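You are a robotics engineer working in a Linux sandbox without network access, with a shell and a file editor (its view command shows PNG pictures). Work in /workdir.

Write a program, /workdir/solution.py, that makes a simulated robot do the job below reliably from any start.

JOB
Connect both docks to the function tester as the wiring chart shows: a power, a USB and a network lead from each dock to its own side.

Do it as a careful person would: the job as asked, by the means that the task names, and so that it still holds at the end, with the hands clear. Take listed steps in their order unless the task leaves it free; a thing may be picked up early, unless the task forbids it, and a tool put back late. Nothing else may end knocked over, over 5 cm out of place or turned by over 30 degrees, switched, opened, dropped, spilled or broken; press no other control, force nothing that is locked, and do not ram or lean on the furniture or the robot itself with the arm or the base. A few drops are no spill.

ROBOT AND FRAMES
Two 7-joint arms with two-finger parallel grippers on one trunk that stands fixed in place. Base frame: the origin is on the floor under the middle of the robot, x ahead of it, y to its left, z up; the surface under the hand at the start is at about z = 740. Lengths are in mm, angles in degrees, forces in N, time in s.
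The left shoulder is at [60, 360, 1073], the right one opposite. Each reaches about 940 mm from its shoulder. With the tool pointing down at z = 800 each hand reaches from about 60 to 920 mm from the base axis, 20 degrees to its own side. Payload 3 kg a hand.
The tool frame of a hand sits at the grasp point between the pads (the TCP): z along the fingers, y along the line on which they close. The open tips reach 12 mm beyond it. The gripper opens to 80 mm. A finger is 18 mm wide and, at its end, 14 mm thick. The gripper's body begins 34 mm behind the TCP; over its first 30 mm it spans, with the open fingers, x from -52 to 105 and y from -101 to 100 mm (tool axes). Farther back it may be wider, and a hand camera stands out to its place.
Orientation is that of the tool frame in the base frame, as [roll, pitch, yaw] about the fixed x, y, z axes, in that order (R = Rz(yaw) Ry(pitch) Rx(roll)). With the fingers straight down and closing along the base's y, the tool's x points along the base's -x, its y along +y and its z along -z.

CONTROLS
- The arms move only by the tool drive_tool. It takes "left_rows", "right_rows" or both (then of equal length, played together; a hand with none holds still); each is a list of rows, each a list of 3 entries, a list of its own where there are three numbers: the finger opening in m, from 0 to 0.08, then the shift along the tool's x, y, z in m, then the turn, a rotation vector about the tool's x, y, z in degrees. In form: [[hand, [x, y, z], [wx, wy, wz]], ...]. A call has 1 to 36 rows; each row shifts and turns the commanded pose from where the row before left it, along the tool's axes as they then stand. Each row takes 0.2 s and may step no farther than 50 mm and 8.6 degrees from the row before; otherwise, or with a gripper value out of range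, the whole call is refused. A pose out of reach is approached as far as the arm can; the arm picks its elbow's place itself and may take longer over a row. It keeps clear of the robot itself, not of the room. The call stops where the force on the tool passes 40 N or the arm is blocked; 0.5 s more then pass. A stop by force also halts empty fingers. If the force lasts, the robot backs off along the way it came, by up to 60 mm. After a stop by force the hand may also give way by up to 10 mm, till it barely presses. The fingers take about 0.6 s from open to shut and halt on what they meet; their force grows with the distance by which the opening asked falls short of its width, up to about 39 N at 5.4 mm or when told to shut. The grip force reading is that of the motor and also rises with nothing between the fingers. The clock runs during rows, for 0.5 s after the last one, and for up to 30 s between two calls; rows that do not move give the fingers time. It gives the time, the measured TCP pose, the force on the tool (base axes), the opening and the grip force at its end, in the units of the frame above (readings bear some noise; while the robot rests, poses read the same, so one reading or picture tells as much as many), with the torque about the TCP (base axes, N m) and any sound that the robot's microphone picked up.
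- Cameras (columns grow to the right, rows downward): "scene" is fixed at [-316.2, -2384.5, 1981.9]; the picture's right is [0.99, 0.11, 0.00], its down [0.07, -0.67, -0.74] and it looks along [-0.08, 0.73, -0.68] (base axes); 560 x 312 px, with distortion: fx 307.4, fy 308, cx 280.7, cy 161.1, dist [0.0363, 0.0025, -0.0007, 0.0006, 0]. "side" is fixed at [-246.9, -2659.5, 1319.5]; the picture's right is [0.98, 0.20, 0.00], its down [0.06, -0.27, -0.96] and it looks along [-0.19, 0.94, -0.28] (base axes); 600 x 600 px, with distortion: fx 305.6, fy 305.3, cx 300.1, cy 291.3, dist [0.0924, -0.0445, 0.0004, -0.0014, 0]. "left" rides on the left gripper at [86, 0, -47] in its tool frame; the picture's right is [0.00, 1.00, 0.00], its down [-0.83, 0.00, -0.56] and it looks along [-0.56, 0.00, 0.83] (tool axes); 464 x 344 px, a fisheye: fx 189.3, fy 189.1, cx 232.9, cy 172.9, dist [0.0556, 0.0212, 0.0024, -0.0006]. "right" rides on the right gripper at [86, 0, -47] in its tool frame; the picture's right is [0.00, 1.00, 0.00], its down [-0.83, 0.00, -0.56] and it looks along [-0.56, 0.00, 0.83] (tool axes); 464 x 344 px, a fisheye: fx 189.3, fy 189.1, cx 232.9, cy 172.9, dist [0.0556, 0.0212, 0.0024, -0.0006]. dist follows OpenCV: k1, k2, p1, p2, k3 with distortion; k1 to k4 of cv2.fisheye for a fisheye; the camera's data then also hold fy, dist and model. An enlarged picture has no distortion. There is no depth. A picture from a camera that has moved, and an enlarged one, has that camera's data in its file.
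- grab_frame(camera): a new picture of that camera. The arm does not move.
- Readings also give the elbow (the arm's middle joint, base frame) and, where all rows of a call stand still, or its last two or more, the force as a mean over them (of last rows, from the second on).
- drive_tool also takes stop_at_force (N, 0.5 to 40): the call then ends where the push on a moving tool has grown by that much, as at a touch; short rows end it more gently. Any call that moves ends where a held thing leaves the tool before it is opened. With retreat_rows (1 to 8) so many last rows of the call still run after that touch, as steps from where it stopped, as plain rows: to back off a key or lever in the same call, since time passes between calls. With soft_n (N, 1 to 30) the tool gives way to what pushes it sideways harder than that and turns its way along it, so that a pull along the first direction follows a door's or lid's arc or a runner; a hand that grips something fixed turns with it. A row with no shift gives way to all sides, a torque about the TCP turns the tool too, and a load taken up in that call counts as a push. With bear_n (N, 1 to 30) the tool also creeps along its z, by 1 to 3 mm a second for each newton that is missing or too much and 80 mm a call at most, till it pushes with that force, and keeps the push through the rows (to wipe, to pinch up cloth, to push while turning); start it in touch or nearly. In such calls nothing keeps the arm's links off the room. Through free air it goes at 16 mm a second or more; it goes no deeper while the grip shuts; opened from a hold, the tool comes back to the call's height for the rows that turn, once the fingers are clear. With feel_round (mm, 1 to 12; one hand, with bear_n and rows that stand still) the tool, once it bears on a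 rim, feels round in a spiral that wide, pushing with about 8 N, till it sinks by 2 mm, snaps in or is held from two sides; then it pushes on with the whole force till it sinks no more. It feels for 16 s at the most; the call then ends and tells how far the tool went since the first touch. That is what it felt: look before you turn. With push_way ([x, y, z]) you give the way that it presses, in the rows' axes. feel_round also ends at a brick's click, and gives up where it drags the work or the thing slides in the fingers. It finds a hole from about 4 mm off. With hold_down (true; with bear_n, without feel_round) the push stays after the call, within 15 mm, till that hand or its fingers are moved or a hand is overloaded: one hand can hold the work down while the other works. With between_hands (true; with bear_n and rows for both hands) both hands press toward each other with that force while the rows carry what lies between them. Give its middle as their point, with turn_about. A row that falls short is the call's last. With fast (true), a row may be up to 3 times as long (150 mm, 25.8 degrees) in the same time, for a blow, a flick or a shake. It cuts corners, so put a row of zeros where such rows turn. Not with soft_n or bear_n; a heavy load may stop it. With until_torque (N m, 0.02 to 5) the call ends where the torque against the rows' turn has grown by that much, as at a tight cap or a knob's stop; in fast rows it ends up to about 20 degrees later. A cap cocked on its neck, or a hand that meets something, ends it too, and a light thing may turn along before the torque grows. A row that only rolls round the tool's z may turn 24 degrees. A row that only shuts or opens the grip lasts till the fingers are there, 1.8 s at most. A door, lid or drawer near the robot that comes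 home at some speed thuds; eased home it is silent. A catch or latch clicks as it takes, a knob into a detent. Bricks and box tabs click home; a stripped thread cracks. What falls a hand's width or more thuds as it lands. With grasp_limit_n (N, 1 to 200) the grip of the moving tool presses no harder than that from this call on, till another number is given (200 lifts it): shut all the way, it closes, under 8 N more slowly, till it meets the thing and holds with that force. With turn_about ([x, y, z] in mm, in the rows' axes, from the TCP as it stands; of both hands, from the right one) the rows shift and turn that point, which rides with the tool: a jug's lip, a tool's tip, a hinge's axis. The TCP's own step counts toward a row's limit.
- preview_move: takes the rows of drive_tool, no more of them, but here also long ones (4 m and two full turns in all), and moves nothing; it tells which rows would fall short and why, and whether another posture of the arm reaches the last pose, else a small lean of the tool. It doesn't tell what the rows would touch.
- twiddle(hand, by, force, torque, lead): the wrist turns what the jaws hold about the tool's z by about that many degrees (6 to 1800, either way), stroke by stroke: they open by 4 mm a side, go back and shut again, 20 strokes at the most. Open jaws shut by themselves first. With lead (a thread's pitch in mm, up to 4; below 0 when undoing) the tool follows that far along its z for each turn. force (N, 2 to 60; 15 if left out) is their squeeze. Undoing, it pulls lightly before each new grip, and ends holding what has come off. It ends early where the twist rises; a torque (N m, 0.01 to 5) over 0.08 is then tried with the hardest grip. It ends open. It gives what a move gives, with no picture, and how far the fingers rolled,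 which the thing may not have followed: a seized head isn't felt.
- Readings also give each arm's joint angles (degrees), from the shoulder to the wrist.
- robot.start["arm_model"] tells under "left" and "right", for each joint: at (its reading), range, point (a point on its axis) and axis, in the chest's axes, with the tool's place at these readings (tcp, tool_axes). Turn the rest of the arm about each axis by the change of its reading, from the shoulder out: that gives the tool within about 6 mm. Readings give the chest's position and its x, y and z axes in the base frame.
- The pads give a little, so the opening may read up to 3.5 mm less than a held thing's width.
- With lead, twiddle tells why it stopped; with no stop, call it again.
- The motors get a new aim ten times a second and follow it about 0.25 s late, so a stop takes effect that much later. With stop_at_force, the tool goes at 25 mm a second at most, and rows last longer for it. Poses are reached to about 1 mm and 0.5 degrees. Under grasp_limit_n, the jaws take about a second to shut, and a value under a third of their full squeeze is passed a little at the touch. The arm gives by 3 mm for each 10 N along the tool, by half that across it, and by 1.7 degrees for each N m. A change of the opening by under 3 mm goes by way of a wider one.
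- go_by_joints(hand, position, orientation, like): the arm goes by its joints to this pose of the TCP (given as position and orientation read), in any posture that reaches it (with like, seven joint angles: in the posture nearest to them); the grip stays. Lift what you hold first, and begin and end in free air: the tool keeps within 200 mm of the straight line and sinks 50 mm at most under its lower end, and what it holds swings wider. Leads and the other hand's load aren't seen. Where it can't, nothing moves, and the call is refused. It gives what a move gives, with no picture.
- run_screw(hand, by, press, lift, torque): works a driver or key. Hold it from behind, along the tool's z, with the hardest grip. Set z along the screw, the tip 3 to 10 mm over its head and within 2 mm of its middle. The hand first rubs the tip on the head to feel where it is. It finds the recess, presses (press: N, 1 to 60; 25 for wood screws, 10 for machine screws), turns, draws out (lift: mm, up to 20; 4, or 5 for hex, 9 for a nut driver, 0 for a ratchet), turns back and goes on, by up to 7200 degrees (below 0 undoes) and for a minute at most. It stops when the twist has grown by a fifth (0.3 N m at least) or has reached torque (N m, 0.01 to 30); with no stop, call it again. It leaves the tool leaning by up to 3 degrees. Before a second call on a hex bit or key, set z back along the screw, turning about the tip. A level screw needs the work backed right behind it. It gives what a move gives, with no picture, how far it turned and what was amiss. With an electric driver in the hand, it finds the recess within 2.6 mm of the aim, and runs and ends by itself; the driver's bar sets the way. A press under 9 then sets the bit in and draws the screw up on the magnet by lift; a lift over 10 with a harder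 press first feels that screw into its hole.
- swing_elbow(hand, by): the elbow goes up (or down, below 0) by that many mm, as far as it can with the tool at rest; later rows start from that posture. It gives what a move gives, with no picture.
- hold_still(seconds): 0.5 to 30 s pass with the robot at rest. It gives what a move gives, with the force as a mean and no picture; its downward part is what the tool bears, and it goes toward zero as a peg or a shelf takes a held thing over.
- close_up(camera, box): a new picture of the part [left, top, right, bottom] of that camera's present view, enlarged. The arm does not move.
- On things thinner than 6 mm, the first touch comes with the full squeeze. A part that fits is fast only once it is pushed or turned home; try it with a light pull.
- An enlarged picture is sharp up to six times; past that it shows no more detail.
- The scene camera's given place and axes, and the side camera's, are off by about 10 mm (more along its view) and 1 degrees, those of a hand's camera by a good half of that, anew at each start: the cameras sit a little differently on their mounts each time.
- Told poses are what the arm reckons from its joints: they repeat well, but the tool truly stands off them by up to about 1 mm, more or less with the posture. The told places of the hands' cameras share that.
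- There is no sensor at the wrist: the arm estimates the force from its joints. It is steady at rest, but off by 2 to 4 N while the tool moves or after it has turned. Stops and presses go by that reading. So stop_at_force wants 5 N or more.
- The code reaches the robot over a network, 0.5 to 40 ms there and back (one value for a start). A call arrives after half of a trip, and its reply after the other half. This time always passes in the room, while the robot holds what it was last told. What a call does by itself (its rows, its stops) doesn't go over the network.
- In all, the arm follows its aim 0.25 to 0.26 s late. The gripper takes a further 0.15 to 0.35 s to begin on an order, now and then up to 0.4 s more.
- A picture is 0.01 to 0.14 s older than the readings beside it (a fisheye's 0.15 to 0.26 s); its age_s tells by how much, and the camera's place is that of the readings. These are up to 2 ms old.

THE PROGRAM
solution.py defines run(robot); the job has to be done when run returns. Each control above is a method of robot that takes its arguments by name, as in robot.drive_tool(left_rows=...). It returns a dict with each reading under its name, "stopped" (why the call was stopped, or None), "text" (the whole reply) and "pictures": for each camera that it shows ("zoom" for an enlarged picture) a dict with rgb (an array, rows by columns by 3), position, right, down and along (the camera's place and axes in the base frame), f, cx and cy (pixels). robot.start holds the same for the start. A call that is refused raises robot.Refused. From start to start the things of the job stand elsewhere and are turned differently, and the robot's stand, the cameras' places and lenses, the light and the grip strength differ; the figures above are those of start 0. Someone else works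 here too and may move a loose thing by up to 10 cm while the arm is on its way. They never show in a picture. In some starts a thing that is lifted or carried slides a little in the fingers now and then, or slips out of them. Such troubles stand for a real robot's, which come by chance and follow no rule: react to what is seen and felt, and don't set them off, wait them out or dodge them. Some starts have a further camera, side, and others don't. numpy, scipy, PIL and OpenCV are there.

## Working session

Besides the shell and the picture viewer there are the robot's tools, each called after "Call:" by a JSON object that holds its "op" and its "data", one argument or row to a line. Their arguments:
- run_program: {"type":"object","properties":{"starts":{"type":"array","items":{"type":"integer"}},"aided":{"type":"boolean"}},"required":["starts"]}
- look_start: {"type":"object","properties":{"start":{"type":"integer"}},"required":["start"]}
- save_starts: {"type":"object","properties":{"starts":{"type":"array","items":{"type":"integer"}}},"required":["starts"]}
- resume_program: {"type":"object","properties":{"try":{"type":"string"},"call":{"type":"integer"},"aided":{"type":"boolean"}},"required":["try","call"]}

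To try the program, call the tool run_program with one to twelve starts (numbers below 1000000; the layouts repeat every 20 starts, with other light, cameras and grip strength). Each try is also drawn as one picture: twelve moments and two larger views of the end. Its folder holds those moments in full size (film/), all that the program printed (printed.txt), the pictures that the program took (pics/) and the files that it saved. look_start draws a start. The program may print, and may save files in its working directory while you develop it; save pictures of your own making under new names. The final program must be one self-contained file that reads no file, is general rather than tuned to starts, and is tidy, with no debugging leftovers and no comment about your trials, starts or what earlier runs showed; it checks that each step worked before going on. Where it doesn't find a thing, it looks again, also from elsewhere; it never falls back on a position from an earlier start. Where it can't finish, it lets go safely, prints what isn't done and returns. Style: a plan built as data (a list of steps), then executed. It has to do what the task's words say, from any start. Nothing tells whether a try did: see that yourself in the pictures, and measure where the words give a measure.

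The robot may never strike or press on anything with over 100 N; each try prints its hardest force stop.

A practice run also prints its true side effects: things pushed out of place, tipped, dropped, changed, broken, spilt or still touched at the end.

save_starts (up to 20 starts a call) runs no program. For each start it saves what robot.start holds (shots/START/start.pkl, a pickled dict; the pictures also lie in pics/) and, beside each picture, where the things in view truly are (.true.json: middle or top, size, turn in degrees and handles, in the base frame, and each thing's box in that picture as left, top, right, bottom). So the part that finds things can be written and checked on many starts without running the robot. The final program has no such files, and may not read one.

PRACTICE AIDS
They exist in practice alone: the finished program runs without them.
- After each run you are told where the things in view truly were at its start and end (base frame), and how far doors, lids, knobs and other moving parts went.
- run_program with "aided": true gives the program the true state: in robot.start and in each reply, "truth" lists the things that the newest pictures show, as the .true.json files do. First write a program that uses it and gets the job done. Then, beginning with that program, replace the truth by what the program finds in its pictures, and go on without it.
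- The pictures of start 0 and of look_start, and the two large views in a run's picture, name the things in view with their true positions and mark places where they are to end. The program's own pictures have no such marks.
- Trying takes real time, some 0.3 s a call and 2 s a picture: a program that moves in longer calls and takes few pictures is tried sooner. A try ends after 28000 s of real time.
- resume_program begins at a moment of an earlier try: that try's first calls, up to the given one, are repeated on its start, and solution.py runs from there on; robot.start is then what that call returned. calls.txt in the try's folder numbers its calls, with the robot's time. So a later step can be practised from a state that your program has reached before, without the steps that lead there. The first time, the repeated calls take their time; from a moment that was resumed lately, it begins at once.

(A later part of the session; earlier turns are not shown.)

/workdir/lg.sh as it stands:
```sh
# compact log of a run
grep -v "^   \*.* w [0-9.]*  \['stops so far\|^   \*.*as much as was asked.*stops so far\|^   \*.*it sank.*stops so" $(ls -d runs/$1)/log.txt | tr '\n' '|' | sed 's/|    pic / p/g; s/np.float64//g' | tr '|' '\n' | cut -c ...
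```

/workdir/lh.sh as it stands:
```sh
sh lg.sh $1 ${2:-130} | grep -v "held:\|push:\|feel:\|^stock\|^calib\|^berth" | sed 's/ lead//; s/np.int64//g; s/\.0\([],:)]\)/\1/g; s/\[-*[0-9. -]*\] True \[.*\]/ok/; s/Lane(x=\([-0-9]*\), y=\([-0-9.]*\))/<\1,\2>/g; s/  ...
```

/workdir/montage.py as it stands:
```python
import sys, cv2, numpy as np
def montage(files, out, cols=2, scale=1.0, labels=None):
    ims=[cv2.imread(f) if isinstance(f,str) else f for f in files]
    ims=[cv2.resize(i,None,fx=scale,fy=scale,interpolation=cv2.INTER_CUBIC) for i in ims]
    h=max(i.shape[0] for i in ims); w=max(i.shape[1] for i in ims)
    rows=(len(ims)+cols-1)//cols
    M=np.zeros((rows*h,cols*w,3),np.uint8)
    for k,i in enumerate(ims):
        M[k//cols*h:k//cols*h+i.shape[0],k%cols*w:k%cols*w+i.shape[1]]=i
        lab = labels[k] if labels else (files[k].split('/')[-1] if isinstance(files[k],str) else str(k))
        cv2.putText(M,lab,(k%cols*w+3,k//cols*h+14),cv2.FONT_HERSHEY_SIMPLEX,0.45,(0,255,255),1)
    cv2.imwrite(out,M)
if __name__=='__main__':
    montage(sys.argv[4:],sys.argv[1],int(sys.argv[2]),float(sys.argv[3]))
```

Call:
{"op": "run_program", "data": {
  "starts": [34,21,26,36,37,32,38,23,33,39,20,22]
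}}

```text
start 34: the program ran to its end; ended at 1661 s after 1106 calls; force stops 0; side effects: none; picture: runs/027_start34/film.png
truly, at the start (base frame, mm): power lead middle [371.0, 56.0, 744.0]; power plug middle [469.0, 97.0, 746.0], turned -81.0 degrees; power plug middle [470.0, 46.0, 746.0], turned -79.0 degrees; usb lead middle [278.0, 232.0, 742.0]; usb plug middle [358.0, 297.0, 744.0], turned -66.0 degrees; usb plug middle [379.0, 250.0, 744.0], turned -66.0 degrees; network lead middle [288.0, 148.0, 743.0]; network plug middle [389.0, 176.0, 747.0], turned -89.0 degrees; network plug middle [390.0, 124.0, 747.0], turned -89.0 degrees; power lead middle [373.0, -149.0, 743.0]; power plug middle [472.0, -121.0, 746.0], turned -89.0 degrees; power plug middle [473.0, -173.0, 746.0], turned -89.0 degrees; usb lead middle [346.0, -7.0, 743.0]; usb plug middle [449.0, -10.0, 745.0], turned -105.0 degrees; usb plug middle [434.0, -60.0, 744.0], turned -106.0 degrees; network lead middle [482.0, -281.0, 743.0]
truly, at the end (base frame, mm): power lead middle [525.0, 28.0, 794.0]; power plug middle [516.0, 102.0, 746.0], turned 80.0 degrees; power plug middle [523.0, 127.0, 754.0], turned 89.0 degrees; usb lead middle [423.0, 155.0, 760.0]; usb plug middle [516.0, 230.0, 776.0], turned -89.0 degrees; usb plug middle [516.0, 79.0, 776.0], turned -91.0 degrees; network lead middle [438.0, 155.0, 759.0]; network plug middle [519.0, 266.0, 776.0], turned -90.0 degrees; network plug middle [519.0, 42.0, 776.0], turned -90.0 degrees; power lead middle [419.0, -133.0, 759.0]; power plug middle [516.0, -94.0, 776.0], turned -90.0 degrees; power plug middle [516.0, -174.0, 776.0], turned -90.0 degrees; usb lead middle [423.0, -134.0, 764.0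]; usb plug middle [516.0, -58.0, 776.0], turned -90.0 degrees; usb plug middle [516.0, -210.0, 776.0], turned -90.0 degrees; network lead middle [436.0, -134.0, 765.0]
762 connect left network lead: the fingers shut to 0.0 mm instead of 4 mm
784 connect left network lead: the plug is no longer where it was
948 connect left power lead: the left power lead cannot be gripped safely
954 connect left power lead: the left power lead cannot be gripped safely
960 connect left power lead: the left power lead cannot be gripped safely
966 connect left power lead: the left power lead cannot be gripped safely
972 connect left power lead: the left power lead cannot be gripped safely
978 connect left power lead: the left power lead cannot be gripped safely
984 connect left power lead: the left power lead cannot be gripped safely
990 connect left power lead: the left power lead cannot be gripped safely
996 connect left power lead: the left power lead cannot be gripped safely
1002 connect left power lead: the left power lead cannot be gripped safely
1008 connect left power lead: the left power lead cannot be gripped safely
1014 connect left power lead: the left power lead cannot be gripped safely
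1028 inspect left: the left power lead cannot be gripped safely
1042 inspect left: the left power lead cannot be gripped safely
1056 inspect left: the left power lead cannot be gripped safely
1070 inspect left: the left power lead cannot be gripped safely
1084 inspect left: the left power lead cannot be gripped safely
1106 Not done: the left power lead is not plugged in; inspect left

start 21: the program ran to its end; ended at 1670 s after 1102 calls; force stops 0; side effects: none; picture: runs/027_start21/film.png
truly, at the start (base frame, mm): power lead middle [364.0, 96.0, 743.0]; power plug middle [467.0, 97.0, 746.0], turned -104.0 degrees; power plug middle [454.0, 46.0, 746.0], turned -104.0 degrees; usb lead middle [374.0, 251.0, 745.0]; usb plug middle [462.0, 305.0, 744.0], turned -78.0 degrees; usb plug middle [477.0, 255.0, 744.0], turned -72.0 degrees; network lead middle [370.0, 222.0, 745.0]; network plug middle [471.0, 192.0, 747.0], turned -121.0 degrees; network plug middle [442.0, 146.0, 747.0], turned -122.0 degrees; power lead middle [361.0, -100.0, 743.0]; power plug middle [459.0, -133.0, 746.0], turned -123.0 degrees; power plug middle [430.0, -177.0, 746.0], turned -123.0 degrees; usb lead middle [353.0, -21.0, 742.0]; usb plug middle [456.0, -30.0, 744.0], turned -110.0 degrees; usb plug middle [438.0, -79.0, 744.0], turned -110.0 degrees; network lead middle [329.0, -207.0, 743.0]
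truly, at the end (base frame, mm): power lead middle [419.0, 155.0, 760.0]; power plug middle [516.0, 194.0, 776.0], turned -90.0 degrees; power plug middle [516.0, 114.0, 776.0], turned -90.0 degrees; usb lead middle [424.0, 152.0, 759.0]; usb plug middle [516.0, 230.0, 776.0], turned -90.0 degrees; usb plug middle [516.0, 78.0, 776.0], turned -90.0 degrees; network lead middle [438.0, 156.0, 759.0]; network plug middle [519.0, 266.0, 776.0], turned -91.0 degrees; network plug middle [519.0, 42.0, 776.0], turned -90.0 degrees; power lead middle [419.0, -133.0, 759.0]; power plug middle [516.0, -94.0, 776.0], turned -90.0 degrees; power plug middle [516.0, -174.0, 776.0], turned -90.0 degrees; usb lead middle [423.0, -134.0, 765.0]; usb plug middle [516.0, -58.0, 776.0], turned -90.0 degrees; usb plug middle [516.0, -210.0, 776.0], turned -90.0 degrees; network lead middle [436.0, -134.0, 765.0]
116 survey right: too few sockets were seen
155 survey right: too few sockets were seen
489 sort_out right: the fingers shut to 13.4 mm instead of 15 mm
545 sort_out right: the fingers shut to 13.4 mm instead of 15 mm
1102 All six leads are plugged in.

start 26: the program ran to its end; ended at 2490 s after 1574 calls; force stops 0; side effects: none; picture: runs/027_start26/film.png
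truly, at the start (base frame, mm): power lead middle [385.0, 56.0, 744.0]; power plug middle [484.0, 86.0, 746.0], turned -88.0 degrees; power plug middle [484.0, 34.0, 746.0], turned -90.0 degrees; usb lead middle [376.0, 302.0, 742.0]; usb plug middle [475.0, 332.0, 744.0], turned -88.0 degrees; usb plug middle [477.0, 280.0, 744.0], turned -88.0 degrees; network lead middle [366.0, 210.0, 743.0]; network plug middle [464.0, 173.0, 747.0], turned -125.0 degrees; network plug middle [435.0, 131.0, 747.0], turned -125.0 degrees; power lead middle [338.0, -207.0, 744.0]; power plug middle [409.0, -132.0, 746.0], turned -58.0 degrees; power plug middle [438.0, -175.0, 746.0], turned -58.0 degrees; usb lead middle [306.0, 29.0, 742.0]; usb plug middle [406.0, 58.0, 744.0], turned -90.0 degrees; usb plug middle [406.0, 5.0, 744.0], turned -89.0 degrees; network lead middle [327.0, -203.0, 745.0]
truly, at the end (base frame, mm): power lead middle [419.0, 156.0, 760.0]; power plug middle [516.0, 194.0, 776.0], turned -90.0 degrees; power plug middle [516.0, 114.0, 776.0], turned -90.0 degrees; usb lead middle [424.0, 151.0, 759.0]; usb plug middle [516.0, 230.0, 776.0], turned -90.0 degrees; usb plug middle [516.0, 78.0, 776.0], turned -90.0 degrees; network lead middle [437.0, 154.0, 760.0]; network plug middle [519.0, 266.0, 776.0], turned -90.0 degrees; network plug middle [519.0, 42.0, 776.0], turned -91.0 degrees; power lead middle [419.0, -131.0, 759.0]; power plug middle [516.0, -94.0, 776.0], turned -90.0 degrees; power plug middle [516.0, -174.0, 776.0], turned -90.0 degrees; usb lead middle [423.0, -135.0, 764.0]; usb plug middle [516.0, -58.0, 776.0], turned -89.0 degrees; usb plug middle [516.0, -210.0, 776.0], turned -90.0 degrees; network lead middle [436.0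, -134.0, 765.0]
535 sort_out right: the fingers shut to 0.0 mm instead of 4 mm
619 sort_out right: there is no open place for the plug
679 sort_out right: there is no open place for the plug
739 sort_out right: there is no open place for the plug
801 sort_out right: there is no open place for the plug
1013 sort_out right: the fingers shut to 0.0 mm instead of 4 mm
1574 All six leads are plugged in.

start 36: the program ran to its end; ended at 1224 s after 794 calls; force stops 0; side effects: none; picture: runs/027_start36/film.png
truly, at the start (base frame, mm): power lead middle [524.0, 63.0, 744.0]; power plug middle [613.0, 111.0, 746.0], turned -76.0 degrees; power plug middle [628.0, 61.0, 746.0], turned -79.0 degrees; usb lead middle [609.0, 341.0, 742.0]; usb plug middle [704.0, 380.0, 744.0], turned -83.0 degrees; usb plug middle [711.0, 328.0, 744.0], turned -83.0 degrees; network lead middle [509.0, 159.0, 743.0]; network plug middle [599.0, 212.0, 747.0], turned -74.0 degrees; network plug middle [614.0, 163.0, 747.0], turned -74.0 degrees; power lead middle [537.0, -121.0, 743.0]; power plug middle [640.0, -116.0, 746.0], turned -102.0 degrees; power plug middle [630.0, -167.0, 746.0], turned -102.0 degrees; usb lead middle [503.0, 11.0, 743.0]; usb plug middle [604.0, -7.0, 744.0], turned -115.0 degrees; usb plug middle [582.0, -54.0, 744.0], turned -115.0 degrees; network lead middle [430.0, -226.0, 743.0]
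truly, at the end (base frame, mm): power lead middle [569.0, 154.0, 763.0]; power plug middle [666.0, 114.0, 777.0], turned 90.0 degrees; power plug middle [666.0, 194.0, 776.0], turned 90.0 degrees; usb lead middle [574.0, 154.0, 760.0]; usb plug middle [666.0, 230.0, 776.0], turned -90.0 degrees; usb plug middle [666.0, 78.0, 776.0], turned -90.0 degrees; network lead middle [587.0, 154.0, 760.0]; network plug middle [669.0, 266.0, 776.0], turned -90.0 degrees; network plug middle [669.0, 42.0, 776.0], turned -90.0 degrees; power lead middle [595.0, -162.0, 777.0]; power plug middle [666.0, -94.0, 776.0], turned -89.0 degrees; power plug middle [666.0, -174.0, 776.0], turned -90.0 degrees; usb lead middle [574.0, -142.0, 769.0]; usb plug middle [666.0, -58.0, 776.0], turned -90.0 degrees; usb plug middle [666.0, -210.0, 776.0], turned -90.0 degrees; network lead middle [586.0, -136.0, 767.0]
794 All six leads are plugged in.

start 37: the program ran to its end; ended at 1465 s after 936 calls; force stops 0; side effects: none; picture: runs/027_start37/film.png
truly, at the start (base frame, mm): power lead middle [463.0, 42.0, 743.0]; power plug middle [558.0, 82.0, 746.0], turned -82.0 degrees; power plug middle [565.0, 30.0, 746.0], turned -82.0 degrees; usb lead middle [410.0, 219.0, 742.0]; usb plug middle [487.0, 287.0, 744.0], turned -63.0 degrees; usb plug middle [511.0, 241.0, 744.0], turned -66.0 degrees; network lead middle [427.0, 165.0, 744.0]; network plug middle [532.0, 178.0, 747.0], turned -96.0 degrees; network plug middle [524.0, 127.0, 747.0], turned -99.0 degrees; power lead middle [512.0, -153.0, 745.0]; power plug middle [618.0, -142.0, 746.0], turned -98.0 degrees; power plug middle [602.0, -194.0, 746.0], turned -94.0 degrees; usb lead middle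 [527.0, -118.0, 742.0]; usb plug middle [602.0, -47.0, 744.0], turned -61.0 degrees; usb plug middle [626.0, -93.0, 744.0], turned -62.0 degrees; network lead middle [471.0, -213.0, 743.0]
truly, at the end (base frame, mm): power lead middle [569.0, 160.0, 760.0]; power plug middle [666.0, 194.0, 776.0], turned -90.0 degrees; power plug middle [666.0, 114.0, 776.0], turned -90.0 degrees; usb lead middle [574.0, 154.0, 759.0]; usb plug middle [666.0, 230.0, 776.0], turned -90.0 degrees; usb plug middle [666.0, 78.0, 776.0], turned -90.0 degrees; network lead middle [588.0, 155.0, 759.0]; network plug middle [669.0, 266.0, 776.0], turned -90.0 degrees; network plug middle [669.0, 42.0, 776.0], turned -90.0 degrees; power lead middle [569.0, -131.0, 759.0]; power plug middle [666.0, -94.0, 776.0], turned -90.0 degrees; power plug middle [666.0, -174.0, 776.0], turned -90.0 degrees; usb lead middle [573.0, -134.0, 765.0]; usb plug middle [666.0, -58.0, 776.0], turned -90.0 degrees; usb plug middle [666.0, -210.0, 776.0], turned -90.0 degrees; network lead middle [586.0, -134.0, 765.0]
874 connect left power lead: the plug sits askew in the fingers
936 All six leads are plugged in.

start 32: the program ran to its end; ended at 1657 s after 1065 calls; force stops 1, the hardest at 40 N; side effects: none; picture: runs/027_start32/film.png
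truly, at the start (base frame, mm): power lead middle [502.0, 99.0, 743.0]; power plug middle [608.0, 104.0, 746.0], turned -111.0 degrees; power plug middle [589.0, 55.0, 746.0], turned -111.0 degrees; usb lead middle [530.0, 325.0, 742.0]; usb plug middle [631.0, 304.0, 744.0], turned -117.0 degrees; usb plug middle [608.0, 257.0, 744.0], turned -117.0 degrees; network lead middle [431.0, 156.0, 743.0]; network plug middle [531.0, 189.0, 747.0], turned -86.0 degrees; network plug middle [534.0, 137.0, 747.0], turned -86.0 degrees; power lead middle [479.0, -172.0, 745.0]; power plug middle [573.0, -127.0, 746.0], turned -77.0 degrees; power plug middle [581.0, -178.0, 746.0], turned -78.0 degrees; usb lead middle [531.0, 0.0, 742.0]; usb plug middle [633.0, 7.0, 744.0], turned -101.0 degrees; usb plug middle [623.0, -44.0, 744.0], turned -101.0 degrees; network lead middle [513.0, -207.0, 759.0]
truly, at the end (base frame, mm): power lead middle [570.0, 142.0, 761.0]; power plug middle [666.0, 194.0, 776.0], turned -90.0 degrees; power plug middle [666.0, 114.0, 776.0], turned -90.0 degrees; usb lead middle [574.0, 154.0, 760.0]; usb plug middle [666.0, 230.0, 776.0], turned -90.0 degrees; usb plug middle [666.0, 78.0, 776.0], turned -90.0 degrees; network lead middle [588.0, 154.0, 759.0]; network plug middle [669.0, 266.0, 776.0], turned -90.0 degrees; network plug middle [669.0, 42.0, 776.0], turned -90.0 degrees; power lead middle [569.0, -133.0, 759.0]; power plug middle [666.0, -94.0, 776.0], turned -90.0 degrees; power plug middle [666.0, -174.0, 776.0], turned -90.0 degrees; usb lead middle [573.0, -134.0, 765.0]; usb plug middle [666.0, -58.0, 776.0], turned -90.0 degrees; usb plug middle [666.0, -210.0, 776.0], turned -90.0 degrees; network lead middle [586.0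, -134.0, 765.0]
182 sort_out right: the fingers shut to 8.2 mm instead of 4 mm
327 sort_out right: the fingers shut to 13.4 mm instead of 15 mm
465 sort_out right: the fingers shut to 13.4 mm instead of 15 mm
541 sort_out right: the fingers shut to 13.4 mm instead of 15 mm
1065 All six leads are plugged in.

start 38: the program ran to its end; ended at 1688 s after 1061 calls; force stops 0; side effects: none; picture: runs/027_start38/film.png
truly, at the start (base frame, mm): power lead middle [365.0, 69.0, 743.0]; power plug middle [468.0, 78.0, 746.0], turned -100.0 degrees; power plug middle [459.0, 27.0, 746.0], turned -100.0 degrees; usb lead middle [302.0, 311.0, 742.0]; usb plug middle [405.0, 308.0, 744.0], turned -106.0 degrees; usb plug middle [390.0, 258.0, 744.0], turned -106.0 degrees; network lead middle [290.0, 151.0, 743.0]; network plug middle [391.0, 182.0, 747.0], turned -88.0 degrees; network plug middle [393.0, 130.0, 747.0], turned -88.0 degrees; power lead middle [304.0, -93.0, 743.0]; power plug middle [406.0, -111.0, 746.0], turned -115.0 degrees; power plug middle [385.0, -158.0, 746.0], turned -114.0 degrees; usb lead middle [395.0, -5.0, 742.0]; usb plug middle [495.0, -29.0, 744.0], turned -118.0 degrees; usb plug middle [471.0, -74.0, 744.0], turned -118.0 degrees; network lead middle [467.0, -347.0, 743.0]
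truly, at the end (base frame, mm): power lead middle [419.0, 155.0, 760.0]; power plug middle [516.0, 194.0, 776.0], turned -90.0 degrees; power plug middle [516.0, 114.0, 776.0], turned -90.0 degrees; usb lead middle [424.0, 152.0, 759.0]; usb plug middle [516.0, 230.0, 776.0], turned -90.0 degrees; usb plug middle [516.0, 78.0, 776.0], turned -90.0 degrees; network lead middle [439.0, 156.0, 757.0]; network plug middle [519.0, 267.0, 776.0], turned -92.0 degrees; network plug middle [519.0, 42.0, 776.0], turned -91.0 degrees; power lead middle [419.0, -133.0, 759.0]; power plug middle [516.0, -94.0, 776.0], turned -90.0 degrees; power plug middle [516.0, -174.0, 776.0], turned -89.0 degrees; usb lead middle [423.0, -134.0, 764.0]; usb plug middle [516.0, -58.0, 776.0], turned -90.0 degrees; usb plug middle [516.0, -210.0, 776.0], turned -90.0 degrees; network lead middle [436.0, -134.0, 765.0]
720 connect left USB lead: the fingers shut to 30.8 mm instead of 17 mm
740 connect left USB lead: the fingers shut to 0.0 mm instead of 4 mm
759 connect left USB lead: the fingers shut to 0.0 mm instead of 4 mm
777 connect left USB lead: the fingers shut to 0.0 mm instead of 4 mm
796 connect left USB lead: the fingers shut to 0.0 mm instead of 4 mm
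815 connect left USB lead: the fingers shut to 0.0 mm instead of 4 mm
833 connect left USB lead: the fingers shut to 0.0 mm instead of 4 mm
856 connect left USB lead: the fingers shut to 0.0 mm instead of 4 mm
880 connect left USB lead: the fingers shut to 0.0 mm instead of 4 mm
898 connect left USB lead: the fingers shut to 0.0 mm instead of 4 mm
1061 All six leads are plugged in.

start 23: the program ran to its end; ended at 1096 s after 741 calls; force stops 0; side effects: none; picture: runs/027_start23/film.png
truly, at the start (base frame, mm): power lead middle [517.0, 26.0, 747.0]; power plug middle [587.0, 100.0, 746.0], turned -57.0 degrees; power plug middle [615.0, 57.0, 746.0], turned -57.0 degrees; usb lead middle [541.0, 203.0, 742.0]; usb plug middle [640.0, 231.0, 744.0], turned -89.0 degrees; usb plug middle [642.0, 179.0, 744.0], turned -89.0 degrees; network lead middle [406.0, 84.0, 742.0]; network plug middle [505.0, 119.0, 747.0], turned -85.0 degrees; network plug middle [509.0, 67.0, 747.0], turned -85.0 degrees; power lead middle [394.0, -64.0, 741.0]; power plug middle [494.0, -38.0, 746.0], turned -90.0 degrees; power plug middle [494.0, -90.0, 746.0], turned -90.0 degrees; usb lead middle [519.0, -89.0, 744.0]; usb plug middle [622.0, -99.0, 744.0], turned -114.0 degrees; usb plug middle [601.0, -147.0, 744.0], turned -114.0 degrees; network lead middle [652.0, -373.0, 743.0]
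truly, at the end (base frame, mm): power lead middle [569.0, 157.0, 764.0]; power plug middle [666.0, 194.0, 776.0], turned -90.0 degrees; power plug middle [666.0, 114.0, 776.0], turned -90.0 degrees; usb lead middle [574.0, 154.0, 760.0]; usb plug middle [666.0, 230.0, 776.0], turned -90.0 degrees; usb plug middle [666.0, 78.0, 776.0], turned -90.0 degrees; network lead middle [588.0, 155.0, 759.0]; network plug middle [669.0, 266.0, 776.0], turned -90.0 degrees; network plug middle [669.0, 42.0, 776.0], turned -90.0 degrees; power lead middle [569.0, -135.0, 760.0]; power plug middle [666.0, -94.0, 776.0], turned -90.0 degrees; power plug middle [666.0, -174.0, 776.0], turned -90.0 degrees; usb lead middle [574.0, -136.0, 759.0]; usb plug middle [666.0, -58.0, 776.0], turned -90.0 degrees; usb plug middle [666.0, -210.0, 776.0], turned -90.0 degrees; network lead middle [588.0, -133.0, 759.0]
741 All six leads are plugged in.

start 33: the program ran to its end; ended at 1497 s after 920 calls; force stops 0; side effects: none; picture: runs/027_start33/film.png
truly, at the start (base frame, mm): power lead middle [478.0, 67.0, 743.0]; power plug middle [575.0, 103.0, 746.0], turned -83.0 degrees; power plug middle [581.0, 52.0, 746.0], turned -84.0 degrees; usb lead middle [372.0, 195.0, 742.0]; usb plug middle [473.0, 219.0, 744.0], turned -92.0 degrees; usb plug middle [471.0, 167.0, 744.0], turned -92.0 degrees; network lead middle [468.0, 120.0, 748.0]; network plug middle [543.0, 191.0, 747.0], turned -59.0 degrees; network plug middle [570.0, 146.0, 747.0], turned -59.0 degrees; power lead middle [380.0, -130.0, 743.0]; power plug middle [476.0, -91.0, 746.0], turned -83.0 degrees; power plug middle [483.0, -143.0, 746.0], turned -83.0 degrees; usb lead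 middle [443.0, 2.0, 742.0]; usb plug middle [546.0, 10.0, 744.0], turned -98.0 degrees; usb plug middle [537.0, -41.0, 744.0], turned -101.0 degrees; network lead middle [516.0, -362.0, 743.0]
truly, at the end (base frame, mm): power lead middle [519.0, 155.0, 760.0]; power plug middle [616.0, 194.0, 776.0], turned -90.0 degrees; power plug middle [616.0, 114.0, 776.0], turned -90.0 degrees; usb lead middle [524.0, 154.0, 759.0]; usb plug middle [616.0, 230.0, 776.0], turned -90.0 degrees; usb plug middle [616.0, 78.0, 775.0], turned -90.0 degrees; network lead middle [537.0, 156.0, 761.0]; network plug middle [619.0, 266.0, 776.0], turned -90.0 degrees; network plug middle [619.0, 42.0, 776.0], turned -90.0 degrees; power lead middle [519.0, -133.0, 759.0]; power plug middle [616.0, -94.0, 776.0], turned -90.0 degrees; power plug middle [616.0, -174.0, 776.0], turned -90.0 degrees; usb lead middle [523.0, -134.0, 765.0]; usb plug middle [616.0, -58.0, 776.0], turned -90.0 degrees; usb plug middle [616.0, -210.0, 776.0], turned -90.0 degrees; network lead middle [536.0, -134.0, 765.0]
620 connect left network lead: the fingers shut to 13.4 mm instead of 15 mm
637 connect left network lead: the fingers shut to 13.4 mm instead of 15 mm
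657 connect left network lead: the fingers shut to 13.4 mm instead of 15 mm
678 connect left network lead: the fingers shut to 13.4 mm instead of 15 mm
920 All six leads are plugged in.

start 39: the program ran to its end; ended at 1170 s after 763 calls; force stops 0; side effects: none; picture: runs/027_start39/film.png
truly, at the start (base frame, mm): power lead middle [473.0, 170.0, 743.0]; power plug middle [573.0, 195.0, 746.0], turned -91.0 degrees; power plug middle [572.0, 143.0, 746.0], turned -91.0 degrees; usb lead middle [405.0, 399.0, 742.0]; usb plug middle [506.0, 422.0, 744.0], turned -92.0 degrees; usb plug middle [504.0, 370.0, 744.0], turned -92.0 degrees; network lead middle [419.0, 319.0, 743.0]; network plug middle [524.0, 314.0, 747.0], turned -107.0 degrees; network plug middle [509.0, 265.0, 747.0], turned -107.0 degrees; power lead middle [480.0, -23.0, 743.0]; power plug middle [588.0, -24.0, 746.0], turned -123.0 degrees; power plug middle [560.0, -67.0, 746.0], turned -123.0 degrees; usb lead middle [427.0, 36.0, 742.0]; usb plug middle [528.0, 54.0, 744.0], turned -95.0 degrees; usb plug middle [524.0, 2.0, 744.0], turned -95.0 degrees; network lead middle [400.0, -197.0, 743.0]
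truly, at the end (base frame, mm): power lead middle [519.0, 255.0, 760.0]; power plug middle [616.0, 294.0, 776.0], turned -90.0 degrees; power plug middle [616.0, 214.0, 776.0], turned -90.0 degrees; usb lead middle [524.0, 254.0, 760.0]; usb plug middle [616.0, 330.0, 776.0], turned -90.0 degrees; usb plug middle [616.0, 178.0, 776.0], turned -90.0 degrees; network lead middle [538.0, 254.0, 759.0]; network plug middle [619.0, 366.0, 776.0], turned -90.0 degrees; network plug middle [619.0, 142.0, 776.0], turned -90.0 degrees; power lead middle [541.0, -70.0, 765.0]; power plug middle [616.0, 6.0, 776.0], turned -90.0 degrees; power plug middle [616.0, -74.0, 775.0], turned -90.0 degrees; usb lead middle [522.0, -35.0, 782.0]; usb plug middle [616.0, 42.0, 776.0], turned -90.0 degrees; usb plug middle [616.0, -110.0, 776.0], turned -90.0 degrees; network lead middle [537.0, -43.0, 778.0]
763 All six leads are plugged in.

start 20: the program ran to its end; ended at 1290 s after 848 calls; force stops 0; side effects: none; picture: runs/027_start20/film.png
truly, at the start (base frame, mm): power lead middle [387.0, 74.0, 743.0]; power plug middle [489.0, 92.0, 746.0], turned -95.0 degrees; power plug middle [485.0, 40.0, 746.0], turned -95.0 degrees; usb lead middle [414.0, 306.0, 742.0]; usb plug middle [517.0, 305.0, 744.0], turned -105.0 degrees; usb plug middle [503.0, 255.0, 744.0], turned -105.0 degrees; network lead middle [306.0, 71.0, 742.0]; network plug middle [401.0, 114.0, 747.0], turned -80.0 degrees; network plug middle [410.0, 63.0, 747.0], turned -80.0 degrees; power lead middle [353.0, -157.0, 743.0]; power plug middle [452.0, -128.0, 746.0], turned -88.0 degrees; power plug middle [454.0, -180.0, 746.0], turned -88.0 degrees; usb lead middle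 [360.0, -41.0, 742.0]; usb plug middle [457.0, -6.0, 744.0], turned -85.0 degrees; usb plug middle [462.0, -58.0, 744.0], turned -85.0 degrees; network lead middle [414.0, -232.0, 743.0]
truly, at the end (base frame, mm): power lead middle [469.0, 155.0, 761.0]; power plug middle [566.0, 194.0, 776.0], turned -90.0 degrees; power plug middle [566.0, 114.0, 776.0], turned -91.0 degrees; usb lead middle [474.0, 154.0, 760.0]; usb plug middle [566.0, 230.0, 776.0], turned -90.0 degrees; usb plug middle [566.0, 78.0, 776.0], turned -90.0 degrees; network lead middle [488.0, 155.0, 760.0]; network plug middle [569.0, 266.0, 776.0], turned -90.0 degrees; network plug middle [569.0, 42.0, 776.0], turned -90.0 degrees; power lead middle [469.0, -133.0, 759.0]; power plug middle [566.0, -94.0, 776.0], turned -90.0 degrees; power plug middle [566.0, -174.0, 776.0], turned -90.0 degrees; usb lead middle [473.0, -134.0, 765.0]; usb plug middle [566.0, -58.0, 776.0], turned -90.0 degrees; usb plug middle [566.0, -210.0, 776.0], turned -90.0 degrees; network lead middle [486.0, -134.0, 765.0]
848 All six leads are plugged in.

start 22: the program ran to its end; ended at 1370 s after 875 calls; force stops 0; side effects: none; picture: runs/027_start22/film.png
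truly, at the start (base frame, mm): power lead middle [468.0, 109.0, 743.0]; power plug middle [571.0, 104.0, 746.0], turned -107.0 degrees; power plug middle [555.0, 54.0, 746.0], turned -108.0 degrees; usb lead middle [445.0, 189.0, 742.0]; usb plug middle [542.0, 226.0, 744.0], turned -84.0 degrees; usb plug middle [547.0, 174.0, 744.0], turned -84.0 degrees; network lead middle [556.0, 116.0, 744.0]; network plug middle [631.0, 188.0, 747.0], turned -61.0 degrees; network plug middle [656.0, 142.0, 747.0], turned -61.0 degrees; power lead middle [491.0, -123.0, 743.0]; power plug middle [594.0, -132.0, 746.0], turned -110.0 degrees; power plug middle [576.0, -181.0, 746.0], turned -110.0 degrees; usb lead middle [522.0, 4.0, 742.0]; usb plug middle [623.0, -15.0, 744.0], turned -116.0 degrees; usb plug middle [600.0, -62.0, 744.0], turned -116.0 degrees; network lead middle [536.0, -287.0, 743.0]
truly, at the end (base frame, mm): power lead middle [569.0, 155.0, 760.0]; power plug middle [666.0, 194.0, 776.0], turned -90.0 degrees; power plug middle [666.0, 114.0, 776.0], turned -90.0 degrees; usb lead middle [574.0, 154.0, 759.0]; usb plug middle [666.0, 230.0, 776.0], turned -90.0 degrees; usb plug middle [666.0, 78.0, 776.0], turned -90.0 degrees; network lead middle [587.0, 153.0, 759.0]; network plug middle [669.0, 266.0, 776.0], turned -90.0 degrees; network plug middle [669.0, 42.0, 776.0], turned -90.0 degrees; power lead middle [569.0, -134.0, 759.0]; power plug middle [666.0, -94.0, 776.0], turned -90.0 degrees; power plug middle [666.0, -174.0, 776.0], turned -90.0 degrees; usb lead middle [573.0, -134.0, 765.0]; usb plug middle [666.0, -58.0, 776.0], turned -90.0 degrees; usb plug middle [666.0, -210.0, 776.0], turned -90.0 degrees; network lead middle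 [586.0, -134.0, 765.0]
875 All six leads are plugged in.
```

```bash
cd /workdir && cp -r src src_v6b && sh lh.sh 027_start34 150 | grep -v " plug .* ok" | cut -c1-270 | head -42
```

```text
    pic 10 p15 p20 p26 p33 p38 p42 p46
lay out r.net [<-75,-254>, <-50,-335>]  p127
== r.net (23,-367 -30°) (51,-323 -30°) lift r.at [ -92. -243.] to <0,-335> G cost 1.3 open 18 yaw 16 z -0.5 width 2.6 p143 p159
== r.net (1,-363 6°) (1,-310 6°)
lay out l.USB [<-60,319>, <-50,345>]  p169
== l.USB (-150,240 24°) (-172,287 24°) p172 move l.USB (-172,287 24°) by 17.0 at 4.0 G cost 0.6 open 29 yaw 24 z -0.1 width 16.0 L (-70,343 0°) p191
== l.USB (-138,237 -42°) (-70,344 0°) p194 move l.USB (-139,238 -42° 0.89) by 17.0 at 4.0 G cost 0.0 open 29 yaw -42 z 0.1 width 16.0 L (-86,285 0° 0.89) p214
== l.USB (-84,286 0°) (-70,343 -6°)
lay out r.net [<-75,-254>, <-50,-335>]  p224
== r.net (1,-363 6°) (1,-310 6°) lift r.at [-164. -344.] to <-75,-254> G cost 0.9 open 18 yaw 81 z 0.3 width 1.9 p242 p259
== r.net (-84,-274 18°) (-71,-213 12°)
lay out r.USB [<-155,-54>, <-100,-55>] covered p263
== r.USB (-94,-72 -18°) (-79,-20 -12°) lift r.at [-243.    2.] to <-155,-54> G cost 0.0 open 18 yaw 75 z -0.1 width 2.6 p279
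  taken <-155,-54> p284 p302 p305 p309 p313 p317 p321 p327
== r.USB (-101,192 0°) (-100,254 0° 0.00) p332 p336 p340 p350 p354 p359
lay out l.pow [<-155,54>, <-100,45>]  p365
== l.pow (-57,15 54°) (-65,38 60°) p368 move l.pow (-64,38 59°) by 4.0 at 73.0 G cost 4.0 open 16 yaw 57 z 4.2 width 2.7 L (-50,75 0°) p389
== l.pow (-61,23 -18°) (-47,76 0°)
lay out r.pow [<-100,-154>, <-50,-355>]  p400
== r.pow (-56,-183 0°) (-57,-131 0°) lift r.at [-222. -156.] to <-100,-154> G cost 0.3 open 18 yaw 92 z -0.3 width 2.4 p417 p435
== r.pow (-94,-175 0°) (-100,-124 0°)
lay out r.USB [<-155,-54>, <-100,-55>]  p439 p442 p446 p450 p454 p458 p464
== r.USB (-101,192 0°) (-102,256 0° 0.00) lift r.at [-263.  223.] to <-155,-54> G cost 0.0 open 18 yaw 92 z -0.2 width 1.9 p484 p502
== r.USB (-157,-87 0°) (-156,-23 0°)
lay out l.pow [<-155,54>, <-100,45>]  p513
== l.pow (-61,22 -18°) (-47,76 0°)
lay out l.pow [<-155,54>, <-100,45>]  p516
== l.pow (-63,23 -18°) (-48,75 0°)
lay out l.pow [<-155,54>, <-100,45>]  p519
== l.pow (-61,22 -18°) (-47,75 0°)
lay out l.pow [<-155,54>, <-100,45>]  p522
== l.pow (-61,23 -18°) (-48,76 0°)
lay out l.pow [<-155,54>, <-100,45>]  p525
== l.pow (-62,23 -18°) (-47,75 0°) p536
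inspect {-104: (-1), -32: (-0.75), -68: (-0.75), -184: (-0.5), -256: (-0.5), -220: (-0.5)} p748
== l.net (-142,114 0°) (-143,166 0°) p752
== l.pow (-62,23 -18°) (-47,76 0°) lift l.at [-205.   81.] to <-155,54> G cost 10.8 open 13 yaw 6 z 4.3 width 0.0
!! 762 connect l.net: the fingers shut to 0.0 mm instead of 4 mm p770
== l.net (-141,114 0°) (-143,166 0°) p773 p776 p780
== l.pow (-50,135 -180° 1.29) (-16,245 12° 1.22) p784
!! 784 connect l.net: the plug is no longer where it was p788
== l.pow (-14,91 -108° 1.24) (-7,119 84° 1.14) p948 plug (-5,117 101° 0.87) -> 184.0 None
```

```bash
cd /workdir && python3 pics.py 027_start34 5 0.68 159 259 263 279 284 365 389 513 770 788
```

```text
(no output)
```

View /workdir/v/a.png

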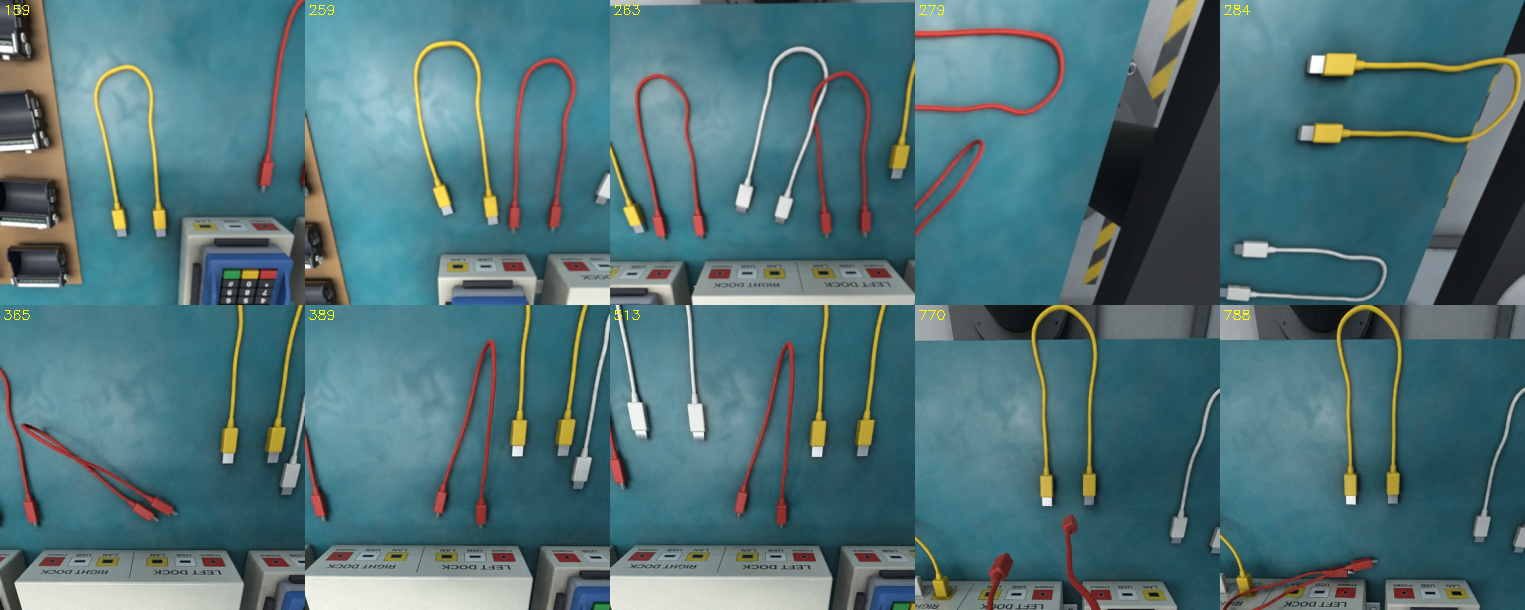

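```bash
cd /workdir && sh lh.sh 027_start32 150 | grep -v " plug .* ok" | cut -c1-250 | sed -n 2,36p; echo;  sh lh.sh 027_start33 150 | grep -v " plug .* ok" | cut -c1-250 | grep "l.net"
```

```text
lay out r.USB [<-155,-54>, <-100,-55>]  p121
== r.USB (-55,-55 -12°) (-45,-5 -12°) lift r.at [-211.    3.] to <-155,-54> G cost 0.0 open 18 yaw -99 z 0.4 width 2.8 p139 p159
== r.USB (-153,-85 0°) (-161,-16 0°)
lay out l.USB [<-100,294>, <-50,345>]  p171
== l.USB (-68,247 -24°) (-46,293 -24°) lift l.at [-208.  341.] to <-100,294>
   * 182 l [470.8 351.1 753. ] F [ 1.  -0.5 -1.7] w 8.2 stopped in row 1 (l.hand): the force on the tool passed its limit at 40   G cost 0.0 open 18 yaw -106 z 0.1 width 8.2
!! 182 sort_out right: the fingers shut to 8.2 mm instead of 4 mm p198 p202 p206 p219 p223 p227
lay out l.pow [<-155,54>, <-100,45>]  p232
== l.pow (-91,45 -24°) (-71,94 -18°) lift l.at [-242.   95.] to <-155,54> G cost 0.1 open 18 yaw 69 z 0.1 width 2.9 p248 p266
== l.pow (-166,23 -6°) (-149,86 -6°)
lay out l.USB [<-100,294>, <-50,345>]  p270
== l.USB (-68,246 -24°) (-47,294 -24°) lift l.at [-210.  335.] to <-100,294> G cost 0.3 open 18 yaw -98 z 0.0 width 2.9 p289 p307
== l.USB (-98,263 -6°) (-99,320 -6°)
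lay out r.net [<-50,-335>, <-50,-355>] covered p318
== r.net (-72,-264 -24°) (-71,-218 -6°) p321 move r.net (-73,-263 -26°) by 15.0 at 4.0 G cost 0.0 open 27 yaw -26 z -0.6 width 13.4
!! 327 sort_out right: the fingers shut to 13.4 mm instead of 15 mm p334 p338 p342 p355 p359 p363
lay out r.pow [<-50,-355>, <-50,-375>] covered p375
== r.pow (-98,-188 12°) (-106,-137 12°) lift r.at [-266. -192.] to <-50,-355> G cost 0.0 open 18 yaw -78 z -0.2 width 2.8 p392 p409
== r.pow (-47,-388 0°) (-53,-328 -6°) p414 p418 p422 p435 p439 p443
lay out r.net [<-100,-254>, <-100,-255>]  p455
== r.net (-76,-256 -30°) (-71,-217 -6°) p458 move r.net (-78,-256 -31°) by 15.0 at 4.0 G cost 2.5 open 23 yaw -31 z 0.3 width 13.4
!! 465 sort_out right: the fingers shut to 13.4 mm instead of 15 mm p472 p476 p480 p493 p497 p501
lay out r.net [<-100,-254>, <-100,-255>]  p513
== r.net (-76,-256 -30°) (-71,-217 -6°) p516 move r.net (-77,-255 -31°) by 4.0 at 32.0 G cost 3.1 open 12 yaw -28 z -0.4 width 2.8 L (-50,-283 0°) p532
== r.net (-48,-284 0°) (-70,-217 24°) p535 move r.net (-70,-217 23°) by 15.0 at 4.0 G cost 0.0 open 27 yaw 23 z -0.3 width 13.4
!! 541 sort_out right: the fingers shut to 13.4 mm instead of 15 mm p548 p552 p556 p569 p573 p577
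lay out r.pow [<-100,-154>, <-50,-355>]  p589
== r.pow (-47,-388 0°) (-53,-328 -6°) lift r.at [-213. -355.] to <-100,-154> G cost 0.0 open 18 yaw -86 z -0.4 width 2.8 p606 p623
== r.pow (-94,-183 0°) (-106,-115 0°)
lay out r.net [<-100,-254>, <-50,-335>]  p626
== r.net (-48,-284 0°) (-71,-216 24°) p629 move r.net (-71,-217 23°) by 4.0 at 32.0 G cost 2.8 open 16 yaw 26 z -0.3 width 2.6 L (-50,-225 0°) p646
== r.net (-50,-297 -6°) (-51,-225 0°) p649
inspect {-104: (-1), -32: (-0.75), -68: (-0.75), -184: (-0.5), -256: (-0.5), -220: (-0.5)} p851
inspect {32: (-0.5), 68: (-0.75), 104: (-0.75), 256: (-0.75), 220: (-0.75), 184: (-0.75)} p1056 p1060
inspect {-104: (-0.75), -32: (-0.5), -68: (-0.75), -184: (-0.5), -256: (-0.25), -220: (-0.5)}

lay out l.net [<-100,154>, <-50,385>]  p298
== l.net (-57,127 -18°) (-43,193 6°)
lay out l.net [<-100,154>, <-50,385>]  p339
== l.net (-56,127 -18°) (-43,193 6°)
lay out l.net [<-100,154>, <-50,365>]  p388
== l.net (-56,127 -18°) (-43,193 6°)
lay out l.net [<-100,154>, <-50,365>]  p391
== l.net (-57,128 -18°) (-42,194 6°)
lay out l.net [<-100,154>, <-50,365>]  p394
== l.net (-57,127 -18°) (-43,193 6°)
lay out l.net [<-100,154>, <-50,365>]  p397
== l.net (-56,127 -18°) (-42,193 6°) p408
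== l.net (-56,127 -18°) (-43,193 6°) p613 plug (-57,128 -19°) -> 32.0 0.0 G cost 0.0 open 27 yaw -19 z 0.1 width 13.4
!! 620 connect l.net: the fingers shut to 13.4 mm instead of 15 mm p627
== l.net (-56,127 -18°) (-42,193 6°) p630 plug (-58,127 -20°) -> 32.0 1.0 G cost 1.0 open 30 yaw -28 z 0.5 width 13.4
!! 637 connect l.net: the fingers shut to 13.4 mm instead of 15 mm p644
== l.net (-57,125 -24°) (-46,192 6°) p647 plug (-58,126 -25°) -> 32.0 None p650 plug (-47,192 4°) -> 256.0 0.0 G cost 0.0 open 27 yaw 4 z 0.3 width 13.4
!! 657 connect l.net: the fingers shut to 13.4 mm instead of 15 mm p664
== l.net (-58,125 -24°) (-51,191 6°) p667 plug (-58,126 -25°) -> 32.0 None p670 plug (-51,191 5°) -> 256.0 1.0 G cost 1.0 open 30 yaw 13 z 0.3 width 13.4
!! 678 connect l.net: the fingers shut to 13.4 mm instead of 15 mm p685
== l.net (-58,125 -24°) (-55,190 6°) p688 plug (-58,126 -24°) -> 32.0 None p691 plug (-56,190 7°) -> 256.0 None move l.net (-58,126 -24°) by 4.0 at 32.0 G cost 2.2 open 16 yaw -25 z 0.2 width 2.8 L (-109,64 0°) p709
```

```bash
cd /workdir && sh lh.sh 027_start33 150 | cut -c1-230 | sed -n '2,16p;/p709/,/inspect/p' | head -30; python3 pics.py 027_start33 5 0.68 121 298 613 709 712 && cp v/a.png v/b.png && python3 pics.py 027_start32 5 0.68 318 455 532 626 646 && python3 -c "
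import cv2,numpy as np
a=cv2.imread('v/b.png');b=cv2.imread('v/a.png');w=min(a.shape[1],b.shape[1]);cv2.imwrite('v/a.png',np.vstack([a[:,:w],b[:,:w]]))"
```

```text
lay out r.pow [<-100,-154>, <-100,-155>]  p122
== r.pow (-147,-154 6°) (-153,-102 6°) p125 move r.pow (-147,-153 8°) by 12.0 at 4.0 G cost 0.0 open 24 yaw 8 z -0.3 width 11.2 L (-85,-183 0°) p141
== r.pow (-84,-184 6°) (-149,-102 36°) p144 move r.pow (-150,-102 35°) by 12.0 at 4.0 G cost 0.0 open 24 yaw 35 z 0.0 width 11.2 L (-85,-125 0°) p162
== r.pow (-84,-183 0°) (-84,-126 0°)
lay out r.net [<-100,-254>, <-50,-335>]  p166
== r.net (-13,-357 24°) (-34,-309 24°) lift r.at [-175. -396.] to <-100,-254> G cost 0.0 open 18 yaw -56 z 0.2 width 2.8 p181 p200
== r.net (-97,-289 0°) (-104,-222 0°)
lay out r.USB [<-155,-54>, <-100,-55>]  p204
== r.USB (-90,-52 -12°) (-81,-0 -6°) lift r.at [-248.    4.] to <-155,-54> G cost 0.0 open 18 yaw -94 z -0.4 width 2.8 p223 p243
== r.USB (-154,-89 0°) (-158,-21 0°)
lay out l.USB [<-100,294>, <-50,345>]  p253
== l.USB (-158,158 0°) (-155,209 0°) p256 move l.USB (-156,209 -1°) by 17.0 at 4.0 G cost 0.0 open 29 yaw -1 z -0.1 width 16.2 L (-87,262 0°) p274
== l.USB (-155,161 -30°) (-86,261 0°) p277 move l.USB (-155,160 -30°) by 4.0 at 33.0 G cost 2.2 open 16 yaw -31 z -0.1 width 2.8 L (-95,220 0°) p295
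== l.USB (-92,220 0°) (-86,261 0°)
lay out l.net [<-100,154>, <-50,385>]  p298
== l.net (-58,125 -24°) (-55,190 6°) p688 plug (-58,126 -24°) -> 32.0 None p691 plug (-56,190 7°) -> 256.0 None move l.net (-58,126 -24°) by 4.0 at 32.0 G cost 2.2 open 16 yaw -25 z 0.2 width 2.8 L (-109,64 0°) p709
== l.net (-108,53 -24°) (-58,203 18°) p713 plug (-57,203 20°) -> 256.0 0.0 G cost 0.0 open 27 yaw 20 z -0.2 width 14.4 ok p739
== l.net [32] (-111,52 -18°) p742 plug (-112,51 -15°) -> 32.0 0.1 G cost 0.1 open 27 yaw -15 z 0.3 width 14.4 ok p770
== l.USB (-98,265 0°) (-93,304 -6°) p773 plug (-100,265 0°) -> 68.0 0.0 G cost 0.0 open 29 yaw 0 z 0.3 width 16.2 ok p802
== l.USB [220] (-91,299 60°) p805 plug (-91,296 60°) -> 220.0 0.0 G cost 0.0 open 29 yaw 60 z 0.4 width 16.2 ok p834
== l.pow (-155,20 0°) (-158,96 0°) p837 plug (-159,96 2°) -> 184.0 0.4 G cost 0.4 open 24 yaw 2 z -0.2 width 11.4 ok p864
== l.pow [104] (-149,19 -66°) p867 plug (-148,20 -64°) -> 104.0 0.0 G cost 0.0 open 24 yaw -64 z -0.1 width 11.4 ok p895 p899
inspect {32: (0), 68: (0), 104: (-0.25), 256: (-1), 220: (-1), 184: (-1)} p911 p915
```

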